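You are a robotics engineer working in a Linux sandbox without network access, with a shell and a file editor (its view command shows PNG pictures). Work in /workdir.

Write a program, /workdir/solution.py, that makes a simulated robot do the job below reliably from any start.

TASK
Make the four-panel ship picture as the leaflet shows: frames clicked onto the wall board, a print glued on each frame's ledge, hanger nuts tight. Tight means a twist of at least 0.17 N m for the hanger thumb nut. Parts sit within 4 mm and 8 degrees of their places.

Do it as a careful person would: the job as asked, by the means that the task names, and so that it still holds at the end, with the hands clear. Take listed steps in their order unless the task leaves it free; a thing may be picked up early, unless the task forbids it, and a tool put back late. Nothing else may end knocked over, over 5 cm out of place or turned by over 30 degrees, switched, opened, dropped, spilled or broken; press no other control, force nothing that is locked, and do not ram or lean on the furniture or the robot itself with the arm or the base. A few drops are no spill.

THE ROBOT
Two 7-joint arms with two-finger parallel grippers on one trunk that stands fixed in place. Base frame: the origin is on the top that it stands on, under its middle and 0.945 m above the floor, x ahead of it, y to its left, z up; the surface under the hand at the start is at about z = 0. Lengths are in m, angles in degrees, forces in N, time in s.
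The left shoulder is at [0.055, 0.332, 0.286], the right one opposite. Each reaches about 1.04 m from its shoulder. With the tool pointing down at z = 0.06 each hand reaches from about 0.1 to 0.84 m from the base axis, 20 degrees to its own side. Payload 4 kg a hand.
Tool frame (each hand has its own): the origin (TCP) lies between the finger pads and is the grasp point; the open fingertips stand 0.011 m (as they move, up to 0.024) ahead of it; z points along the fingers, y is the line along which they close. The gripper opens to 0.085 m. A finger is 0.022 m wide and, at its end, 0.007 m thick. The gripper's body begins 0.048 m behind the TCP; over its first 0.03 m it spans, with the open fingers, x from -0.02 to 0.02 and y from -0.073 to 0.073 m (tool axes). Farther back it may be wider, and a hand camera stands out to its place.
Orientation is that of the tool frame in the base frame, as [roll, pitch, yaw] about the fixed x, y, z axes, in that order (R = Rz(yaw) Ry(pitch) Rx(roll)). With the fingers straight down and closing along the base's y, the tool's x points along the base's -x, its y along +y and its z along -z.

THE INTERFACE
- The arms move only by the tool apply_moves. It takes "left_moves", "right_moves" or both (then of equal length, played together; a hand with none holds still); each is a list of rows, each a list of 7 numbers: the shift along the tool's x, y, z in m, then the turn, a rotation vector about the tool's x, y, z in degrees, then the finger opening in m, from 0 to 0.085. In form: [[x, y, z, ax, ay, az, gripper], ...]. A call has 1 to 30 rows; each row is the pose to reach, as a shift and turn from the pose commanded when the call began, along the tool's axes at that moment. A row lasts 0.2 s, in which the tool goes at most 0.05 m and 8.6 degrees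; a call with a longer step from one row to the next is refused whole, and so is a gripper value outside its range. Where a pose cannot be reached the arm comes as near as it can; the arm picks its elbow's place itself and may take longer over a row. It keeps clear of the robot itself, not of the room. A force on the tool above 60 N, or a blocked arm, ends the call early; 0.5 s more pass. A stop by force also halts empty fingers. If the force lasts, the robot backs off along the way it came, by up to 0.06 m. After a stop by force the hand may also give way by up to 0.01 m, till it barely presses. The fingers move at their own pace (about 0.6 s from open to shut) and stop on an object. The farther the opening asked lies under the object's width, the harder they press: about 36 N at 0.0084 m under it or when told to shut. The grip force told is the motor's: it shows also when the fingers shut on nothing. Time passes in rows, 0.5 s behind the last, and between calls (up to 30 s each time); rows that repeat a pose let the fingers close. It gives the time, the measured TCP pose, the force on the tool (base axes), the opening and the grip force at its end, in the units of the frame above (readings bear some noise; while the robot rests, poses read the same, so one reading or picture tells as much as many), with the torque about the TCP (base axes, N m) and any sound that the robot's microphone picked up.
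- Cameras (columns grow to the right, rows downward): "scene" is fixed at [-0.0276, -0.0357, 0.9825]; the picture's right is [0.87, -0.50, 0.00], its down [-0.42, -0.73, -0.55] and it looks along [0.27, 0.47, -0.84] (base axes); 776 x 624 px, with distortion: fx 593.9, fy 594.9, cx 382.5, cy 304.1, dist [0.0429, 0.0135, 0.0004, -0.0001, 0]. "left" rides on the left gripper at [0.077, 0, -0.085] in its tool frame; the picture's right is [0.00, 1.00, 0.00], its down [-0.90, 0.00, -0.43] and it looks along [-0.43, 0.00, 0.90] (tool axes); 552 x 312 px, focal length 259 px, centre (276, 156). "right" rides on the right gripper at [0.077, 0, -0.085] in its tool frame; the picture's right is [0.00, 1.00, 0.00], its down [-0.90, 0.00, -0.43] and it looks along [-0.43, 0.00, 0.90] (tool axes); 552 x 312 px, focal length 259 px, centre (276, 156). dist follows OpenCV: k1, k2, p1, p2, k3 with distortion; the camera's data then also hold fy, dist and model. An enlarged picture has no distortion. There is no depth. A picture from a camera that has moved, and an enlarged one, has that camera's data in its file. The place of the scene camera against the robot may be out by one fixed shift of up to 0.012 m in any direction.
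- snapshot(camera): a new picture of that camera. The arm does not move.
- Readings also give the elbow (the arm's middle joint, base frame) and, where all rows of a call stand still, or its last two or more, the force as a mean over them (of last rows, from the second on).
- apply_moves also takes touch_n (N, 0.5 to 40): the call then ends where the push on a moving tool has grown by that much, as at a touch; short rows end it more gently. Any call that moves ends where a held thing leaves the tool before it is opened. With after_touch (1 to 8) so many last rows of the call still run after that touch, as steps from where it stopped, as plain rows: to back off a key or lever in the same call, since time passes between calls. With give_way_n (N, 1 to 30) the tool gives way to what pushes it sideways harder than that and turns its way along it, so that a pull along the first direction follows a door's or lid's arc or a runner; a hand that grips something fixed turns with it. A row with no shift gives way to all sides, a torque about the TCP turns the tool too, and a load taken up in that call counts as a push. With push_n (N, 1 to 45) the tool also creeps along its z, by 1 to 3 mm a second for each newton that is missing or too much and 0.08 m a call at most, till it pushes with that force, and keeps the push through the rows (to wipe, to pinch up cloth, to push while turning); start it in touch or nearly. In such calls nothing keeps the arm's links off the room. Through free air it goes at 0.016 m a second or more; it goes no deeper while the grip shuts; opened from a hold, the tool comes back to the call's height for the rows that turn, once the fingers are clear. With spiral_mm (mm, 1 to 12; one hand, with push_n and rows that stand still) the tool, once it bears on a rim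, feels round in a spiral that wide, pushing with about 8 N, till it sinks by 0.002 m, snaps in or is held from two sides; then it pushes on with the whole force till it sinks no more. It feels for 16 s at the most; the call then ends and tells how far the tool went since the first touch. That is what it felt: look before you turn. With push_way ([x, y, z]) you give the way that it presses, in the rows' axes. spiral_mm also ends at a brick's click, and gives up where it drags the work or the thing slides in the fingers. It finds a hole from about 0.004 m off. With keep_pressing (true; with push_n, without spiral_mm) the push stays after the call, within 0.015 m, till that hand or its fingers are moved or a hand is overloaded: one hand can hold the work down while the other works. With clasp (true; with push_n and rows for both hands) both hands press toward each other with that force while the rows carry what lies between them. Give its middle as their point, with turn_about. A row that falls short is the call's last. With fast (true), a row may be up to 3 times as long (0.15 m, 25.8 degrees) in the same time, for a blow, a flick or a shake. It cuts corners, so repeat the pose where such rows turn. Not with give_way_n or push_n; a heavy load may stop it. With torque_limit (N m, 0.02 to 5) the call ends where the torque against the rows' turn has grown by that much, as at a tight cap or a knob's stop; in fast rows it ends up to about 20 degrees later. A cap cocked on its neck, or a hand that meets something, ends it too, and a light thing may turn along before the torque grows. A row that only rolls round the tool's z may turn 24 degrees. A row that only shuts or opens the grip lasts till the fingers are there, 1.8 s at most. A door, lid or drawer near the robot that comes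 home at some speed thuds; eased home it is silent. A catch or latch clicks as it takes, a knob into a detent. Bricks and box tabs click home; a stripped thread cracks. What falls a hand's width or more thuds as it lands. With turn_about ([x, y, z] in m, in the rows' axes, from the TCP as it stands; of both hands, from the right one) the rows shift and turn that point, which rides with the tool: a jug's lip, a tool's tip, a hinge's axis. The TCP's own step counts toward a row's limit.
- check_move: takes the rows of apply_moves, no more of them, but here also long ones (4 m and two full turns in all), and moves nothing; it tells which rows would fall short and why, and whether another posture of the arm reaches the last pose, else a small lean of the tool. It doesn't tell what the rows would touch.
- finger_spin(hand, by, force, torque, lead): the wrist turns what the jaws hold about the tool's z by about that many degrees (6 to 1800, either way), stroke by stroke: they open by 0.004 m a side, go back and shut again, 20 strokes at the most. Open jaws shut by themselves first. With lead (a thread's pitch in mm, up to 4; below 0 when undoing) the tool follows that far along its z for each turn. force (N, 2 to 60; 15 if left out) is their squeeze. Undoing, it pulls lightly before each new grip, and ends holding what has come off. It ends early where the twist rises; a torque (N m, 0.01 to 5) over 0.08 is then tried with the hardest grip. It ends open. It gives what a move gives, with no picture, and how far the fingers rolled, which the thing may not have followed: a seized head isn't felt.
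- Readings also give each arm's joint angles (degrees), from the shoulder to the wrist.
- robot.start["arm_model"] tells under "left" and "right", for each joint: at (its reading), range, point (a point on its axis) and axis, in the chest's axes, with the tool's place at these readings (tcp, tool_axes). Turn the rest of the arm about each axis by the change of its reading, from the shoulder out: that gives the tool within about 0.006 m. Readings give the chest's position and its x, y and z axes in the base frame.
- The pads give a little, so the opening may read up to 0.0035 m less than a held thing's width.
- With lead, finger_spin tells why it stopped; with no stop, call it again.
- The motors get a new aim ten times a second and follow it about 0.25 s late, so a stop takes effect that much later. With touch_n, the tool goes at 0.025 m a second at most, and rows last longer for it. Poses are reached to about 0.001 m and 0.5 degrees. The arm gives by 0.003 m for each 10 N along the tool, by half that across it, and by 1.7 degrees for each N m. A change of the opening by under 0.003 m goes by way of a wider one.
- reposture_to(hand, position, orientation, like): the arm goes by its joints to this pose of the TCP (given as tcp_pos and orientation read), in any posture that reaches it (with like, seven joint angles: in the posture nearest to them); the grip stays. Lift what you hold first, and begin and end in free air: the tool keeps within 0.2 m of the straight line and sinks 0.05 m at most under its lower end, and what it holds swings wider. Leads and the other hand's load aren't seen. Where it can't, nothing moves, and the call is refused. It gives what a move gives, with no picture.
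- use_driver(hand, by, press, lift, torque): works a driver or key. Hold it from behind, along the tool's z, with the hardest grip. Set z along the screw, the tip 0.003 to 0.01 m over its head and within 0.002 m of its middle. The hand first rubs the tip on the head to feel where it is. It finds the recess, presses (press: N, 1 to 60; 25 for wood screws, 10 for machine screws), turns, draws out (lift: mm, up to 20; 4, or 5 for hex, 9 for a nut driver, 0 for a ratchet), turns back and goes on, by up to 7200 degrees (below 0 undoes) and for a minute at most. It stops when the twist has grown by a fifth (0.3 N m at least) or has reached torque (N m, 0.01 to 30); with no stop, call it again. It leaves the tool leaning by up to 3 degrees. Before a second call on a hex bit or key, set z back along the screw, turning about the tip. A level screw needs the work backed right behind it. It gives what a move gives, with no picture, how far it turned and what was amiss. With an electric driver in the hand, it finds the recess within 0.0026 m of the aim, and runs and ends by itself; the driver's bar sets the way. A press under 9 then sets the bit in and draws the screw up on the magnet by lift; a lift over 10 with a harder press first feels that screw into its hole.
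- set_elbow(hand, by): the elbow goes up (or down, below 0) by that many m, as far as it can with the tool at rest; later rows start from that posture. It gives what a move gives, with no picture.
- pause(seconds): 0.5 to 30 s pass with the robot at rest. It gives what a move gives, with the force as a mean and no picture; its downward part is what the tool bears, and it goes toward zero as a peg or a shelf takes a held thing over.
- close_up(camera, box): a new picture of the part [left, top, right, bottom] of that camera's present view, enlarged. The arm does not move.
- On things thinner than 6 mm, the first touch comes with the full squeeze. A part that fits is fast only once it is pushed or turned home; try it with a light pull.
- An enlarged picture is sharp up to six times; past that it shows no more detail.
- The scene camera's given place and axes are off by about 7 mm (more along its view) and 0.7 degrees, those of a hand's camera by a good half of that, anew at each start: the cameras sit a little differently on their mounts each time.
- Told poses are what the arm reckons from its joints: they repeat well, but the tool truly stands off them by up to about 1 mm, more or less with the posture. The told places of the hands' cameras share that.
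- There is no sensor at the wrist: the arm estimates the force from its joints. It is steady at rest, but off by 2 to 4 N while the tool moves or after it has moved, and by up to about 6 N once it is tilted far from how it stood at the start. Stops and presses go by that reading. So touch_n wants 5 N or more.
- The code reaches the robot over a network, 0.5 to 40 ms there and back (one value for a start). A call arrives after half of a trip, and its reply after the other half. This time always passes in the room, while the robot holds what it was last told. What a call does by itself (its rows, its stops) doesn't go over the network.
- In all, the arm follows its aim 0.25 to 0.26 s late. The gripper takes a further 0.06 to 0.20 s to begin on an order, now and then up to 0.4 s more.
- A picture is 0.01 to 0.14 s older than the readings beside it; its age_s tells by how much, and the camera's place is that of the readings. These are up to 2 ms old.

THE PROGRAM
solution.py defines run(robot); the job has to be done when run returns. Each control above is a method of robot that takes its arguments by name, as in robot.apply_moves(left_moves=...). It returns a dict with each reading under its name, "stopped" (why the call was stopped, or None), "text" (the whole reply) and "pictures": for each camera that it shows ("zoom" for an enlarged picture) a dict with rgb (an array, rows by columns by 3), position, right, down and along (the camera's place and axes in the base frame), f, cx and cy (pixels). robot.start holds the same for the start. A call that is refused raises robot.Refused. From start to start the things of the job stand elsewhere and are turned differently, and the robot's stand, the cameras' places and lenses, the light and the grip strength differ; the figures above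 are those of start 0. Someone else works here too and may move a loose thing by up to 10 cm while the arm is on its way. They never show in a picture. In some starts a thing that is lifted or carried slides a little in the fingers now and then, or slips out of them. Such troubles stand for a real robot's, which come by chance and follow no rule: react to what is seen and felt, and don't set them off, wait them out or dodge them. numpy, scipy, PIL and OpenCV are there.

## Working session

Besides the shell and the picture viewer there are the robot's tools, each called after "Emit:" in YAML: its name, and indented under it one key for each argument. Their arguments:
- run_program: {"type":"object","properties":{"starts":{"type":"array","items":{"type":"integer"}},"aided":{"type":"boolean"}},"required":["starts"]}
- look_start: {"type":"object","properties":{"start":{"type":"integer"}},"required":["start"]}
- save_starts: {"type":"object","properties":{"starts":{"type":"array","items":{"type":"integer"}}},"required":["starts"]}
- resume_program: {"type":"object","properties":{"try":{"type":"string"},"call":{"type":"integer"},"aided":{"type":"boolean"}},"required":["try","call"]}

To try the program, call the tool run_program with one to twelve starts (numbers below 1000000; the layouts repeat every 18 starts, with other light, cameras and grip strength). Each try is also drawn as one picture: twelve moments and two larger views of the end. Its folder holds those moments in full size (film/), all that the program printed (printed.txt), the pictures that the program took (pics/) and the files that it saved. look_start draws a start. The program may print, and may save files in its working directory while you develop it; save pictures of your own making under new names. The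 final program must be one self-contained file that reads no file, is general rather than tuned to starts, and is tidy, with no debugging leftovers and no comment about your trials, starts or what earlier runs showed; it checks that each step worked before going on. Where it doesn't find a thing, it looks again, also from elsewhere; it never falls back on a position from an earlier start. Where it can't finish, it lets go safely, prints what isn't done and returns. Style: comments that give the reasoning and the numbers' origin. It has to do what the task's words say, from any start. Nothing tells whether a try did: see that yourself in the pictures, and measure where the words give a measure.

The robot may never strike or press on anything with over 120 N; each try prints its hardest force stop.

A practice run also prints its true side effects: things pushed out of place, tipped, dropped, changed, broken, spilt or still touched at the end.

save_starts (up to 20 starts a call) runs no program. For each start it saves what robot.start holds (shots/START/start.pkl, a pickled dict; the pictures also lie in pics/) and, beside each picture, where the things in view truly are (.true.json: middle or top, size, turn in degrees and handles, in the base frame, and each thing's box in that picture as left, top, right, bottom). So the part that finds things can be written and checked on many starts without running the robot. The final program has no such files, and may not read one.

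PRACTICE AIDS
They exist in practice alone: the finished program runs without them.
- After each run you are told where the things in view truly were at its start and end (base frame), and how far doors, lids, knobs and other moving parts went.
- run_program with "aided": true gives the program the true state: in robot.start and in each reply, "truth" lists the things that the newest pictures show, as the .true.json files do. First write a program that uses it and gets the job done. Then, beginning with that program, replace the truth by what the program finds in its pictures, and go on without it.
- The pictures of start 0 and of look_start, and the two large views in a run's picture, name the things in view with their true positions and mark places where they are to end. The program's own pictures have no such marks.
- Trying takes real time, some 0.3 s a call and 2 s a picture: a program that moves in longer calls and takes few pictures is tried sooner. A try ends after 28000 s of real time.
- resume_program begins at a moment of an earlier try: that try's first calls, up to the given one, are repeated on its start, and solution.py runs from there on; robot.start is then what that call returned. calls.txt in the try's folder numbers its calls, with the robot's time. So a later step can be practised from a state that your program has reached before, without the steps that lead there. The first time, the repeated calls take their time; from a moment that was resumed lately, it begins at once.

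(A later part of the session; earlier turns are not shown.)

```bash
cd /workdir; cat src/30_arm.py; cat dev/dbg.py dev/mk.sh
```

```text
# ---------------------------------------------------------------- moving an arm

OPEN = 0.085
WORK_MARGIN = 0.009  # free distance asked of a working pose
WAY_MARGIN = 0.025  # and of the way there
JOINT_WEIGHTS = np.array([1, 1, 1, 1, 0.6, 0.8, 0.4])  # what a degree of each joint costs


class Arm:
    def __init__(self, robot, side, room):
        self.robot, self.side, self.room = robot, side, room
        self.chain = Chain(robot.start, side)
        self.load = NO_LOAD
        self.read(robot.start)
        self.aim = self.pose  # the pose last commanded: rows count from it
        self.order = OPEN  # the opening last commanded
        room.arms.append(self)

    def read(self, reply):
        rotation = Rotation.from_euler("xyz", reply[self.side + "_orientation"], degrees=True)
        self.pose = pose_of(reply[self.side + "_tcp_pos"], rotation.as_matrix())
        self.joints = np.array(reply[self.side + "_joint angles"], float)
        self.opening = reply[self.side + "_gripper_width"]
        self.squeeze = reply[self.side + "_grip_force"]
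        self.force = np.array(reply[self.side + "_ft_force"], float)
        self.text = reply["text"]
        return reply

    def capsules(self):
        places, tool = (a[0] for a in self.chain.forward(self.joints))
        return ((places[0] * [1, 1, 0], places[1], 0.055), (places[1], places[3], 0.07),
                (places[3], places[5], 0.07), (places[5], tool[:3, 3], 0.11))

    def postures(self, poses, opening=OPEN, load=NO_LOAD, skip=()):
        """Rates m sequences of k tool poses (m, k, 4, 4) that are to be gone through in line.

        Gives each one's cost (inf if it cannot be done) and the best joints for its first pose.
        """
        poses = np.asarray(poses)
        elbows, flips = np.repeat(Chain.ELBOWS, 2), np.tile([1.0, -1.0], len(Chain.ELBOWS))
        joints = self.chain.solve(poses[:, None], elbows[:, None], flips[:, None])
        slack = self.chain.slack(joints).min(-1)
        good = slack > 4
        good &= (np.abs(np.diff(np.nan_to_num(joints), axis=2)) < 70).all((2, 3))
        free = np.zeros(good.shape)
        if good.any():
            free[good] = self.room.clearance(self, joints[good].reshape(-1, 7), hand_balls(opening, load),
                                             True, skip).reshape(good.sum(), -1).min(1)
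        way = np.abs(np.nan_to_num(joints[:, :, 0]) - self.joints) @ JOINT_WEIGHTS
        cost = (0.03 * way + 0.08 * np.abs(elbows) + 0.6 * np.maximum(15 - slack, 0)
                + 500 * np.maximum(WAY_MARGIN - free, 0))
        cost[~good | (free < WORK_MARGIN)] = np.inf
        best, each = cost.argmin(1), np.arange(len(poses))
        return cost[each, best], joints[each, best, 0]

    def route(self, goal):
        """Postures between which straight moves of the joints lead to the goal in free air."""
        balls = hand_balls(self.opening, self.load)
        start = self.joints
        ends = np.minimum(self.room.clearance(self, [start, goal], balls) - 0.003, WAY_MARGIN)

        def free(froms, tos):
            # Near either end the way may be as tight as that end is.
            part = np.linspace(0, 1, 26)[:, None]
            joints = (froms[:, None] + part * (tos - froms)[:, None]).reshape(-1, 7)
            eased = [e + 0.001 * np.maximum(np.abs(joints - q).max(1) - 8, 0)
                     for e, q in zip(ends, (start, goal))]
            need = np.minimum(np.minimum(*eased), WAY_MARGIN)
            return (self.room.clearance(self, joints, balls) >= need).reshape(len(froms), -1).all(1)

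        def length(a, b):
            return norm((a - b) * JOINT_WEIGHTS)

        if free(start[None], goal[None])[0]:
            return [goal]
        random = np.random.default_rng(0)
        for spread in (12, 25, 45, 70):
            vias = start + random.random((150, 1)) * (goal - start) + random.normal(0, spread, (150, 7))
            vias = np.clip(vias, self.chain.limits[:, 0] + 8, self.chain.limits[:, 1] - 8)
            vias = vias[(self.room.clearance(self, vias, balls) > WAY_MARGIN) & (vias[:, 3] > 20)]
            if not len(vias):
                continue
            out = free(np.tile(start, (len(vias), 1)), vias)
            home = free(vias, np.tile(goal, (len(vias), 1)))
            if (out & home).any():
                return [min(vias[out & home], key=lambda v: length(start, v) + length(v, goal)), goal]
            pairs = sorted(itertools.product(vias[out], vias[home]),
                           key=lambda p: length(start, p[0]) + length(*p) + length(p[1], goal))[:200]
            if pairs:
                joined = free(*np.swapaxes(pairs, 0, 1))
                if joined.any():
                    return [*pairs[joined.argmax()], goal]
        raise Trouble("no free way for the %s arm" % self.side)

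    def hop(self, goal):
        """One straight move of the joints, halved while it is more than reposture_to takes."""
        part = np.linspace(0, 1, 13)[:, None]
        tool = self.chain.forward(self.joints + part * (goal - self.joints))[1]
        path = tool[:, :3, 3]
        bulge = norm(path - path[0] - part * (path[-1] - path[0])).max()
        sag = min(path[0, 2], path[-1, 2]) - path[:, 2].min()
        size = np.abs((goal - self.joints) * JOINT_WEIGHTS).max()
        if bulge < 0.12 and sag < 0.03 and size < 75:
            try:
                angles = Rotation.from_matrix(tool[-1, :3, :3]).as_euler("xyz", degrees=True)
                reply = self.read(self.robot.reposture_to(
                    hand=self.side, position=path[-1].tolist(), orientation=angles.tolist(),
                    like=goal.tolist()))
            except self.robot.Refused as refusal:
                if size < 15:
                    raise Trouble("a move of the %s arm was refused: %s" % (self.side, refusal))
            else:
                self.aim = self.pose if reply["stopped"] else tool[-1]
                if reply["stopped"]:
                    raise Trouble("the %s arm was stopped: %s" % (self.side, reply["stopped"]))
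                return
        self.hop((self.joints + goal) / 2)
        self.hop(goal)

    def travel(self, goal):
        if np.abs(goal - self.joints).max() > 0.3:
            for joints in self.route(goal):
                self.hop(joints)

    def rows(self, rows, **options):
        """Plays rows; gives why they were stopped, if they were."""
        reply = self.read(self.robot.apply_moves(**{self.side + "_moves": rows}, **options))
        self.order = rows[-1][6]
        if reply["stopped"] or "push_n" in options or "out of reach" in self.text:
            self.aim = self.pose
        else:
            last = Rotation.from_rotvec(rows[-1][3:6], degrees=True).as_matrix()
            self.aim = self.aim @ pose_of(rows[-1][:3], last)
        return reply["stopped"]

    def line(self, pose=None, opening=None, step=0.03, rest=0, **options):
        """Takes the tool straight to a pose. With options a stop is told, otherwise it is trouble."""
        pose = self.aim if pose is None else pose
        opening = self.order if opening is None else opening
        while True:
            move = inverse(self.aim) @ pose
            whole = np.r_[move[:3, 3], rotvec_of(move)]
            count = int(max(norm(whole[:3]) / step, norm(whole[3:]) / 8) + 1)
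            rows = [[*(whole * min((i + 1) / count, 1)).tolist(), float(opening)]
                    for i in range(count + rest)]
            stopped = self.rows(rows[:30], **options)
            if stopped and not options:
                raise Trouble("the %s arm was stopped: %s" % (self.side, stopped))
            if stopped or len(rows) <= 30 or "out of reach" in self.text:
                return stopped

    def grip(self, opening):
        self.line(opening=opening)

    def rise(self, height, **options):
        return self.line(shift(z=height) @ self.aim, **options)

    def park(self):
        """Folds the arm up on its own side, where it hides nothing and hinders nobody."""
        outward = np.sign(self.chain.foot[1])
        self.travel(np.array([70 * outward, -5, 0, 100, 0, 85, 70 * outward]) * self.chain.signs)

# ================= development only
import builtins, time, pickle, json, os
_log=None
def log(*a):
    global _log
    if _log is None: _log=open('log.txt','w')
    builtins.print(*a,file=_log,flush=True)
np.set_printoptions(precision=4,suppress=True,linewidth=200)
class Spy:
    def __init__(s,robot): s.r=robot; s.start=robot.start; s.Refused=robot.Refused; s.n=0; s.last=robot.start; s.truth=robot.start.get('truth'); s.t0=time.time()
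    def __getattr__(s,name):
        f=getattr(s.r,name)
        def g(**kw):
            t=time.time()
            try: r=f(**kw)
            except s.Refused as e: log('   REFUSED',name,str(e)[:200]); raise
            s.n+=1; s.last=r
            if r.get('truth'): s.truth=r['truth']
            if name in('snapshot','close_up'): log(f'  #{s.n} {name} {kw.get("camera")}'); return r
            h=kw.get('hand') or ('right' if 'right_moves' in kw else 'left')
            o={k:v for k,v in kw.items() if k not in('hand','position','orientation','like','left_moves','right_moves')}
            rows=kw.get(h+'_moves'); what=f'{len(rows)}r{np.round(np.array(rows[-1])*[1e3,1e3,1e3,1,1,1,1e3],1).tolist()}' if rows else ''
            if 'like' in kw: what='dq=%.0f'%np.abs(np.array(kw['like'])-r[h+'_joint angles']).max()
            extra=[l[:260] for l in r['text'].split('\n') if l and not l.startswith(('left_','right_','chest','time_s','left joints allow','right joints allow'))]
            log(f"  #{s.n} {h[0]} t={r['time_s']:.0f} {name[:6]} {what} {o or ''} p={np.round(np.array(r[h+'_tcp_pos'])*1e3,1).tolist()} f={r[h+'_ft_force']} w={r[h+'_gripper_width']*1e3:.1f} gf={r[h+'_grip_force']} q={np.round(r[h+'_joint angles']).astype(int).tolist()} {extra or ''}")
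            return r
        return g
def truths(robot,name): return [t for t in robot.truth if name in t['name']]
def tr(robot,name): log('   TRUTH',[(t['name'],t['centre'],t.get('yaw'),t.get('tilt')) for t in truths(robot,name)])
def tpose(t): return flat(*t['centre'],t['yaw'])
def resumed(robot,s):
    if 'arm_model' not in robot.start:
        st=pickle.load(open(f'/workdir/shots/{s}/start.pkl','rb'))
        robot.start={**robot.pause(seconds=.5),'arm_model':st['arm_model'],'truth':robot.start.get('truth')}
def keep(arm,pic,tag):
    arm.robot.k=getattr(arm.robot,'__dict__').get('k',0)+1
    d={k:v for k,v in pic.items() if k!='rgb'}; d['png']=cv2.imencode('.png',pic['rgb'])[1]
    pickle.dump(dict(pic=d,tool=arm.pose,opening=arm.opening,side=arm.side,truth=arm.robot.truth,tag=tag),open('k%03d_%s.pkl'%(arm.robot.k,tag),'wb'))
#!/bin/bash
# mk.sh experiment.py : infrastructure + debugging + experiment -> solution.py
cd /workdir; cat src/[0-9]*.py dev/dbg.py "$@" > solution.py; python3 -c "import ast;ast.parse(open('solution.py').read())"
```

```bash
cd /workdir; cat dev/xl.py; echo ------; cat dev/e5.py; echo ------; cat dev/feas.py; echo -----; cat dev/cam.py dev/geo.py; echo ----; cat dev/g1.py; echo; cat dev/lay.py dev/lg.sh dev/last.sh dev/mont.py; nproc; ls runs
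```

```text
def setup(robot,s=0):
    resumed(robot,s); robot=Spy(robot); room=Room(); L,R=[Arm(robot,h,room) for h in('left','right')]
    room.leaflet=flat(.445,.5,0,0); return robot,room,L,R
def side(az,dip,roll=0): return turn('z',az)@turn('y',90+dip)@turn('z',180+roll)
def goto(a,seqs,opening=None,skip=(),extra=0):
    c,q=a.postures(seqs,a.opening if opening is None else opening,NO_LOAD,skip); c=c+extra; i=c.argmin()
    if not np.isfinite(c[i]): raise Trouble('no posture')
    a.travel(q[i]); return np.array(seqs[i]),i
def bottle_balls(G): return np.array([[*carry(inverse(G),[0,0,z]),r] for z,r in((.018,.026),(.045,.022),(.07,.022),(.095,.013),(.12,.006))])
def handover(A,B,Ga):
    Hs=[shift(x,y,z)@turn('z',az)@turn('y',90+dep)@turn('z',roll) for x in(.3,.38) for y in(-.05,.05) for z in(.28,.36) for az in(-120,-90,-60) for dep in(0,25) for roll in(-40,0,40)]
    ca,qa=A.postures([[H@Ga@shift(z=-.13),H@Ga] [::-1] for H in Hs],.06,skip=[B])
    Gs=[flat(0,0,.012,r) for r in(90,-90)]
    cb,qb=B.postures([[H@G@shift(z=-.13),H@G] for H in Hs for G in Gs],.06,skip=[A])
    k=(cb+np.repeat(ca,2)).argmin(); log('handover',k,cb[k],ca[k//2],Hs[k//2][:3,2:].T)
    return Hs[k//2],Gs[k%2],qa[k//2],qb[k]
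FRAMES=[(0.228,0.851,-123),(0.495,0.797,-86),(0.379,0.996,-2)]
def dabs(L,F,pts,z=.017):
    S,i=goto(L,[[F@shift(0,0,z+h)@turn('z',r)@turn('y',t)@shift(z=.113)@DOWN for h in(.07,0)] for r in range(0,360,45) for t in(0,15,-15)],extra=np.tile([0,5,5],8))
    G=inverse(F@shift(0,0,z+.07))@S[0]
    for u,v in pts:
        L.line(F@shift(u,v,z+.012)@G); L.line(shift(z=-.02)@L.aim,step=.003,touch_n=5); L.rise(.014)
    L.rise(.06); L.robot.snapshot(camera='left')
def layp(L,P,F,press,depth=.004,g=.054):
    G=shift(z=.0025-depth+tip_ahead(.058))@turn("z",90)@DOWN
    S,i=goto(L,[[shift(z=h)@P@turn('z',r)@G for h in(.08,0)] for r in(0,180)])
    L.line(S[1],.07,rest=1); L.grip(g); L.rise(.01,step=.003); tr2(L,"print"); L.rise(.07); L.load=box_balls(inverse(G),(.058,.133,.005))
    S,i=goto(L,[[shift(z=h)@F@shift(z=.0245)@turn('z',r)@G for h in(.07,0)] for r in(0,180)])
    L.line(shift(z=.006)@S[1],rest=1); tr2(L,'print')
    L.line(shift(z=-.006)@S[1],step=.002,touch_n=5); tr2(L,'print')
    L.grip(.064); L.load=NO_LOAD; L.rise(.03); tr2(L,'print')
    if press:
        L.line(opening=.03); L.line(shift(z=-.04)@L.aim,step=.004,touch_n=5); L.line(rest=10,push_n=press); L.rise(.04); tr2(L,'print')
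    L.rise(.04)
def tr2(a,name):
    a.robot.snapshot(camera=a.side); log('   TRUTH',[(t['name'],t['centre'],t.get('yaw'),t.get('tilt')) for t in truths(a.robot,name) if norm(np.array(t['centre'])-a.pose[:3,3])<.1])
def invert(L,F):
    G=shift(z=.0236)@turn('z',90)@DOWN
    S,i=goto(L,[[shift(z=h)@F@turn('z',r)@G for h in(.08,0)] for r in(0,180)]); q0=L.joints
    L.line(S[1],.085,rest=1); L.grip(0); L.rise(.08); L.load=box_balls(inverse(G)@shift(z=.011),(.073,.148,.022))
    q=L.joints.copy(); q[1:7]=[-10,0,70,0,-45,q[6]]; L.travel(q); log('tool z',L.pose[:3,2]); L.line(rest=4); tr2(L,'print'); tr2(L,'frame')
    L.travel(q0); tr2(L,'print');L.line(shift(z=.001)@S[1]); L.grip(.085); L.load=NO_LOAD; L.rise(.08)
------
CAM=shift(.077,0,-.085)@turn('y',-25.5)@turn('z',90)
def run(robot):
    robot=Spy(robot); room=Room(); L,R=[Arm(robot,h,room) for h in('left','right')]
    R.park()
    for a,ys in((L,(.78,.45,.1)),(R,(-.3,))):
        if a is R: L.park()
        for y in ys:
            S,i=goto(a,[[shift(.22,y,.56)@turn('z',r)@turn('y',t)@DOWN@shift(-.077,0,.085)] for r in(0,) for t in(17,)])
            keep(a,robot.snapshot(camera=a.side)['pictures'][a.side],'survey')
------
# offline feasibility of glue poses
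import sys; sys.path[:0]=['/workdir/dev']
import lay
class Fake:
    def __init__(s,n): s.start=pickle.load(open(f'/workdir/shots/{n}/start.pkl','rb'))
def side(az,dip,roll=0): return turn('z',az)@turn('y',90+dip)@turn('z',180+roll)
for n in range(18):
    rb=Fake(n); room=Room(); arms=[Arm(rb,h,room) for h in('left','right')]
    for a in arms: o=np.sign(a.chain.foot[1]); a.joints=np.array([70*o,-5,0,100,0,85,70*o])*a.chain.signs
    T=lay.truth(n); B=tpose([t for t in T if t['name']=='wall board'][0]); lf=[t for t in T if 'leaflet' in t['name']]
    room.leaflet=flat(lf[0]['centre'][0]-.0965,lf[0]['centre'][1],0,lf[0]['yaw']+90) if lf else flat({6:.395,13:.44}.get(n,.44),B[1,3],0,0)
    out=[]
    delta=25; nozzle=np.array([np.cos(np.radians(delta)),0,-np.sin(np.radians(delta))])*.075
    for a in arms:
      row=[]
      for eps in (20,):
        for i in range(4):
            azs=np.arange(-180,180,15)
            P=[[shift(*carry(B,[(i-1.5)*.089+x,-.018+y,z-.015]))@side(az,eps,180)@shift(*-nozzle) for x,y,z in((0,0,.09),(-.026,-.05,.031),(-.026,.05,.031),(.026,.05,.031),(.026,-.05,.031))] for az in azs]
            c,q=a.postures(P,.037)
            row.append('%d(%d:%.0f)'%(np.isfinite(c).sum(),azs[c.argmin()],c.min()))
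      out.append(a.side[0]+' '+' '.join(row))
    bt=[t for t in T if 'glue' in t['name']]
    if bt:
        for a in arms:
            azs=np.arange(-180,180,15); b=bt[0]['centre']
            c,q=a.postures([[shift(b[0],b[1],z)@side(az,delta) for z in(.18,.05)] for az in azs]); out.append('B'+a.side[0]+' %d(%d:%.0f)'%(np.isfinite(c).sum(),azs[c.argmin()],c.min()))
    print(n,' | '.join(out))
-----
import json, numpy as np, cv2
def load(p):
    c=json.load(open(p[:-4]+'.json')); c={k:(np.array(v) if isinstance(v,list) else v) for k,v in c.items()}
    c['rgb']=cv2.imread(p)[:,:,::-1].copy(); return c
def proj(c,P):
    P=np.asarray(P,float); d=P-c['position']
    z=d@c['along']; x=d@c['right']/z; y=d@c['down']/z
    if 'dist' in c:
        k1,k2,p1,p2,k3=c['dist']; r2=x*x+y*y; s=1+k1*r2+k2*r2*r2+k3*r2**3
        x,y=x*s+2*p1*x*y+p2*(r2+2*x*x), y*s+p1*(r2+2*y*y)+2*p2*x*y
    return np.stack([c['cx']+c['f']*x,c['cy']+c.get('fy',c['f'])*y],-1)
def ray(c,uv):
    uv=np.asarray(uv,float)
    x=(uv[...,0]-c['cx'])/c['f']; y=(uv[...,1]-c['cy'])/c.get('fy',c['f'])
    return x[...,None]*c['right']+y[...,None]*c['down']+c['along']
def onz(c,uv,z):
    d=ray(c,uv); return c['position']+d*((z-c['position'][2])/d[...,2])[...,None]
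def ortho(c,x0,x1,y0,y1,z,res):
    # up = +x, left = +y
    xs=np.arange(x1,x0,-res); ys=np.arange(y1,y0,-res)
    X,Y=np.meshgrid(xs,ys,indexing='ij'); uv=proj(c,np.stack([X,Y,np.full_like(X,z)],-1)).astype(np.float32)
    return cv2.remap(c['rgb'],uv[...,0]-0.5,uv[...,1]-0.5,cv2.INTER_CUBIC)
def save(p,im): cv2.imwrite(p,np.ascontiguousarray(im[:,:,::-1]) if im.ndim==3 else im)
import sys; sys.path.insert(0,'/workdir/dev')
from cam import *
from scipy.spatial.transform import Rotation as Rot
from scipy.optimize import least_squares
from scipy.ndimage import map_coordinates, gaussian_filter1d
def corr(c,m):
    A=np.array([c['right'],c['down'],c['along']]).T
    u,_,vt=np.linalg.svd(A); A=u@vt
    B=A@Rot.from_rotvec(m[3:6]).as_matrix()
    d=dict(c); d['position']=c['position']+A@m[:3]; d['right'],d['down'],d['along']=B.T
    return d
def rect(cx,cy,w,l,z): return np.array([[cx-w/2,cy-l/2,z],[cx+w/2,cy-l/2,z],[cx+w/2,cy+l/2,z],[cx-w/2,cy+l/2,z]])
def place(P,x,y,a):
    c,s=np.cos(a),np.sin(a); return P@np.array([[c,s,0],[-s,c,0],[0,0,1]])+[x,y,0]
def hull_edges(c,V):
    uv=proj(c,V).astype(np.float32); h=cv2.convexHull(uv,returnPoints=False).ravel()
    return [(h[i],h[(i+1)%len(h)]) for i in range(len(h))]
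def measure(c,chan,A,B,rng,sign=0,sp=4):
    a,b=proj(c,A),proj(c,B); L=np.linalg.norm(b-a)
    if L<6 or (A-c['position'])@c['along']<.02 or (B-c['position'])@c['along']<.02: return None
    t=np.linspace(.12,.88,max(2,min(30,int(L/sp)))); P=A+t[:,None]*(B-A); uv=proj(c,P)
    n=np.array([b[1]-a[1],a[0]-b[0]])/L
    s=np.arange(-rng,rng+.01,.25); q=uv[:,None]+s[None,:,None]*n
    H,W=chan.shape; ok=(q[...,0].min(1)>1)&(q[...,0].max(1)<W-1)&(q[...,1].min(1)>1)&(q[...,1].max(1)<H-1)
    v=map_coordinates(chan,[q[...,1]-.5,q[...,0]-.5],order=1); g=gaussian_filter1d(v,3,order=1,axis=1,mode='nearest')*4
    g=np.abs(g) if sign==0 else g*sign
    k=g.argmax(1); ok&=(k>0)&(k<len(s)-1)&(g.max(1)>4)
    k=np.clip(k,1,len(s)-2); i=np.arange(len(k)); y0,y1,y2=g[i,k-1],g[i,k],g[i,k+1]
    off=s[k]+.25*.5*(y0-y2)/(y0-2*y1+y2-1e-9)
    return t[ok],(uv+off[:,None]*n)[ok],n
----
from geo import *
files=[f'runs/004_start0/pics/{n}.png' for n in ('005_left','007_left','010_left','012_left','014_left','019_zoom','021_left')]+[f'runs/003_start0/pics/{n}.png' for n in ('002_left','004_left','005_zoom','008_left','009_zoom')]
import os; files=[f for f in files if os.path.exists(f)]; print(len(files))
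cs=[load(f) for f in files]
names='mx my mz rx ry rz x y a th pitch y1 y2 cw cl h1 h2 ch W L'.split()
x=np.array([-.0028,-.0029,.0018,.002,-.0085,-.0017,.318,.5,-np.pi/2,.014,.089,-.069,.032,.044,.018,.004,.008,.003,.37,.2])
def parts(x):
    p=dict(zip(names,x)); out=[np.vstack([rect(0,0,p['W'],p['L'],0),rect(0,0,p['W'],p['L'],p['th'])])]
    for i in range(4):
        for yy in (p['y1'],p['y2']):
            cx=(i-1.5)*p['pitch']
            out.append(np.vstack([rect(cx,yy,p['cw'],p['cl'],p['th']),rect(cx,yy,p['cw'],p['cl'],p['th']+p['h1']),rect(cx,yy,p['cw']-2*p['ch'],p['cl']-2*p['ch'],p['th']+p['h2'])]))
    return [place(V,p['x'],p['y'],p['a']) for V in out]
for it,rng in enumerate((.003,.002,.0015,.001,.001)):
    obs=[]; Vs=parts(x)
    for ci,c0 in enumerate(cs):
        c=corr(c0,x); im=c['rgb'].astype(float); sat=im[...,0]-im[...,2]
        for vi,V in enumerate(Vs):
            d=np.linalg.norm(V.mean(0)-c['position'])
            for i,j in (hull_edges(c,V) if vi==0 else [(4,5),(5,6),(6,7),(7,4)]):
                m=measure(c,sat if vi==0 else im[...,2],V[i],V[j],max(2,rng*c['f']/d),sign=-1 if vi==0 else 1)
                if m is not None and len(m[0]): obs.append((ci,vi,i,j)+m)
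    def res(x):
        Vs=parts(x); cc=[corr(c,x) for c in cs]; r=[]
        for ci,vi,i,j,t,uv,n in obs:
            V=Vs[vi]; r.append((proj(cc[ci],V[i]+t[:,None]*(V[j]-V[i]))-uv)@n*(259/cs[ci]['f'])**.5)
        r.append([(x[16]-.008)*100,(x[17]-.003)*100])
        return np.concatenate(r)
    s=least_squares(res,x,loss='cauchy',f_scale=.3,x_scale=1e-3,max_nfev=15); x=s.x
    print(it,len(s.fun),np.median(np.abs(s.fun)).round(3))
print({k:round(float(v)*1000,2) for k,v in zip(names,x)})
np.save('dev/m0L.npy',x[:6])
ims=[]
for c0 in (cs[1],cs[5],cs[6],cs[10]):
    c=corr(c0,x); im=cv2.resize(c['rgb'],None,fx=1.5,fy=1.5,interpolation=cv2.INTER_CUBIC)
    for V in parts(x):
        uv=proj(c,V)*1.5-.5
        for k in range(len(V)//4): cv2.polylines(im,[np.int32(uv[4*k:4*k+4]*16)],True,(0,0,255),1,cv2.LINE_AA,4)
    ims.append(im[:468,:828])
save('v/m.png',np.vstack([np.hstack(ims[:2]),np.hstack(ims[2:])]))

import json,glob,numpy as np
def truth(s):
    out=[]
    for f in sorted(glob.glob(f'/workdir/shots/{s}/pics/*.true.json')):
        for t in json.load(open(f))['things']:
            if not any(o['name']==t['name'] and np.allclose(o['centre'],t['centre'],atol=.002) for o in out): out.append(t)
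    return out
#!/bin/bash
d=$(ls -d /workdir/runs/* | tail -1); cat $d/log.txt | grep -v "repost dq=.  p.*\] $\|snapshot\|close_up" | sed 's/ q=\[[^]]*\]//; s/the force on the tool changed by as much.*/TOUCH/; s/stopped in row/row/; s/apply_ //; s/-0\.0,/0,/g; s/ 0\.0,/ 0,/g' | cut -c1-${1:-200} | tail -n ${2:-70}
#!/bin/bash
d=$(ls -d /workdir/runs/* | tail -1); echo $d; cut -c1-${1:-330} $d/log.txt | tail -n ${2:-60}
import sys,glob,cv2,numpy as np
def mont(files,out,cols=3,w=552):
    ims=[]
    for f in files:
        im=cv2.imread(f); im=cv2.resize(im,(w,int(im.shape[0]*w/im.shape[1])),interpolation=cv2.INTER_AREA if w<im.shape[1] else cv2.INTER_CUBIC)
        cv2.putText(im,f.split('/')[-1][:-4],(3,14),0,0.5,(0,0,255),1); ims.append(im)
    h=max(i.shape[0] for i in ims); ims=[np.pad(i,((0,h-i.shape[0]),(0,0),(0,0))) for i in ims]
    while len(ims)%cols: ims.append(np.zeros_like(ims[0]))
    cv2.imwrite(out,np.vstack([np.hstack(ims[i:i+cols]) for i in range(0,len(ims),cols)]))
if __name__=='__main__':
    mont(sys.argv[4:],sys.argv[1],int(sys.argv[2]),int(sys.argv[3]))
2
002_start0
003_start0
004_start0
005_start0
006_start0
007_start0
008_start0
009_start0
010_start0
011_start0
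012_start6
013_start0
014_start0
015_start0
016_start0
017_start0
018_start0
019_start0
020_start0
021_start0
022_start11
022_start12
022_start14
022_start3
022_start6
022_start9
```

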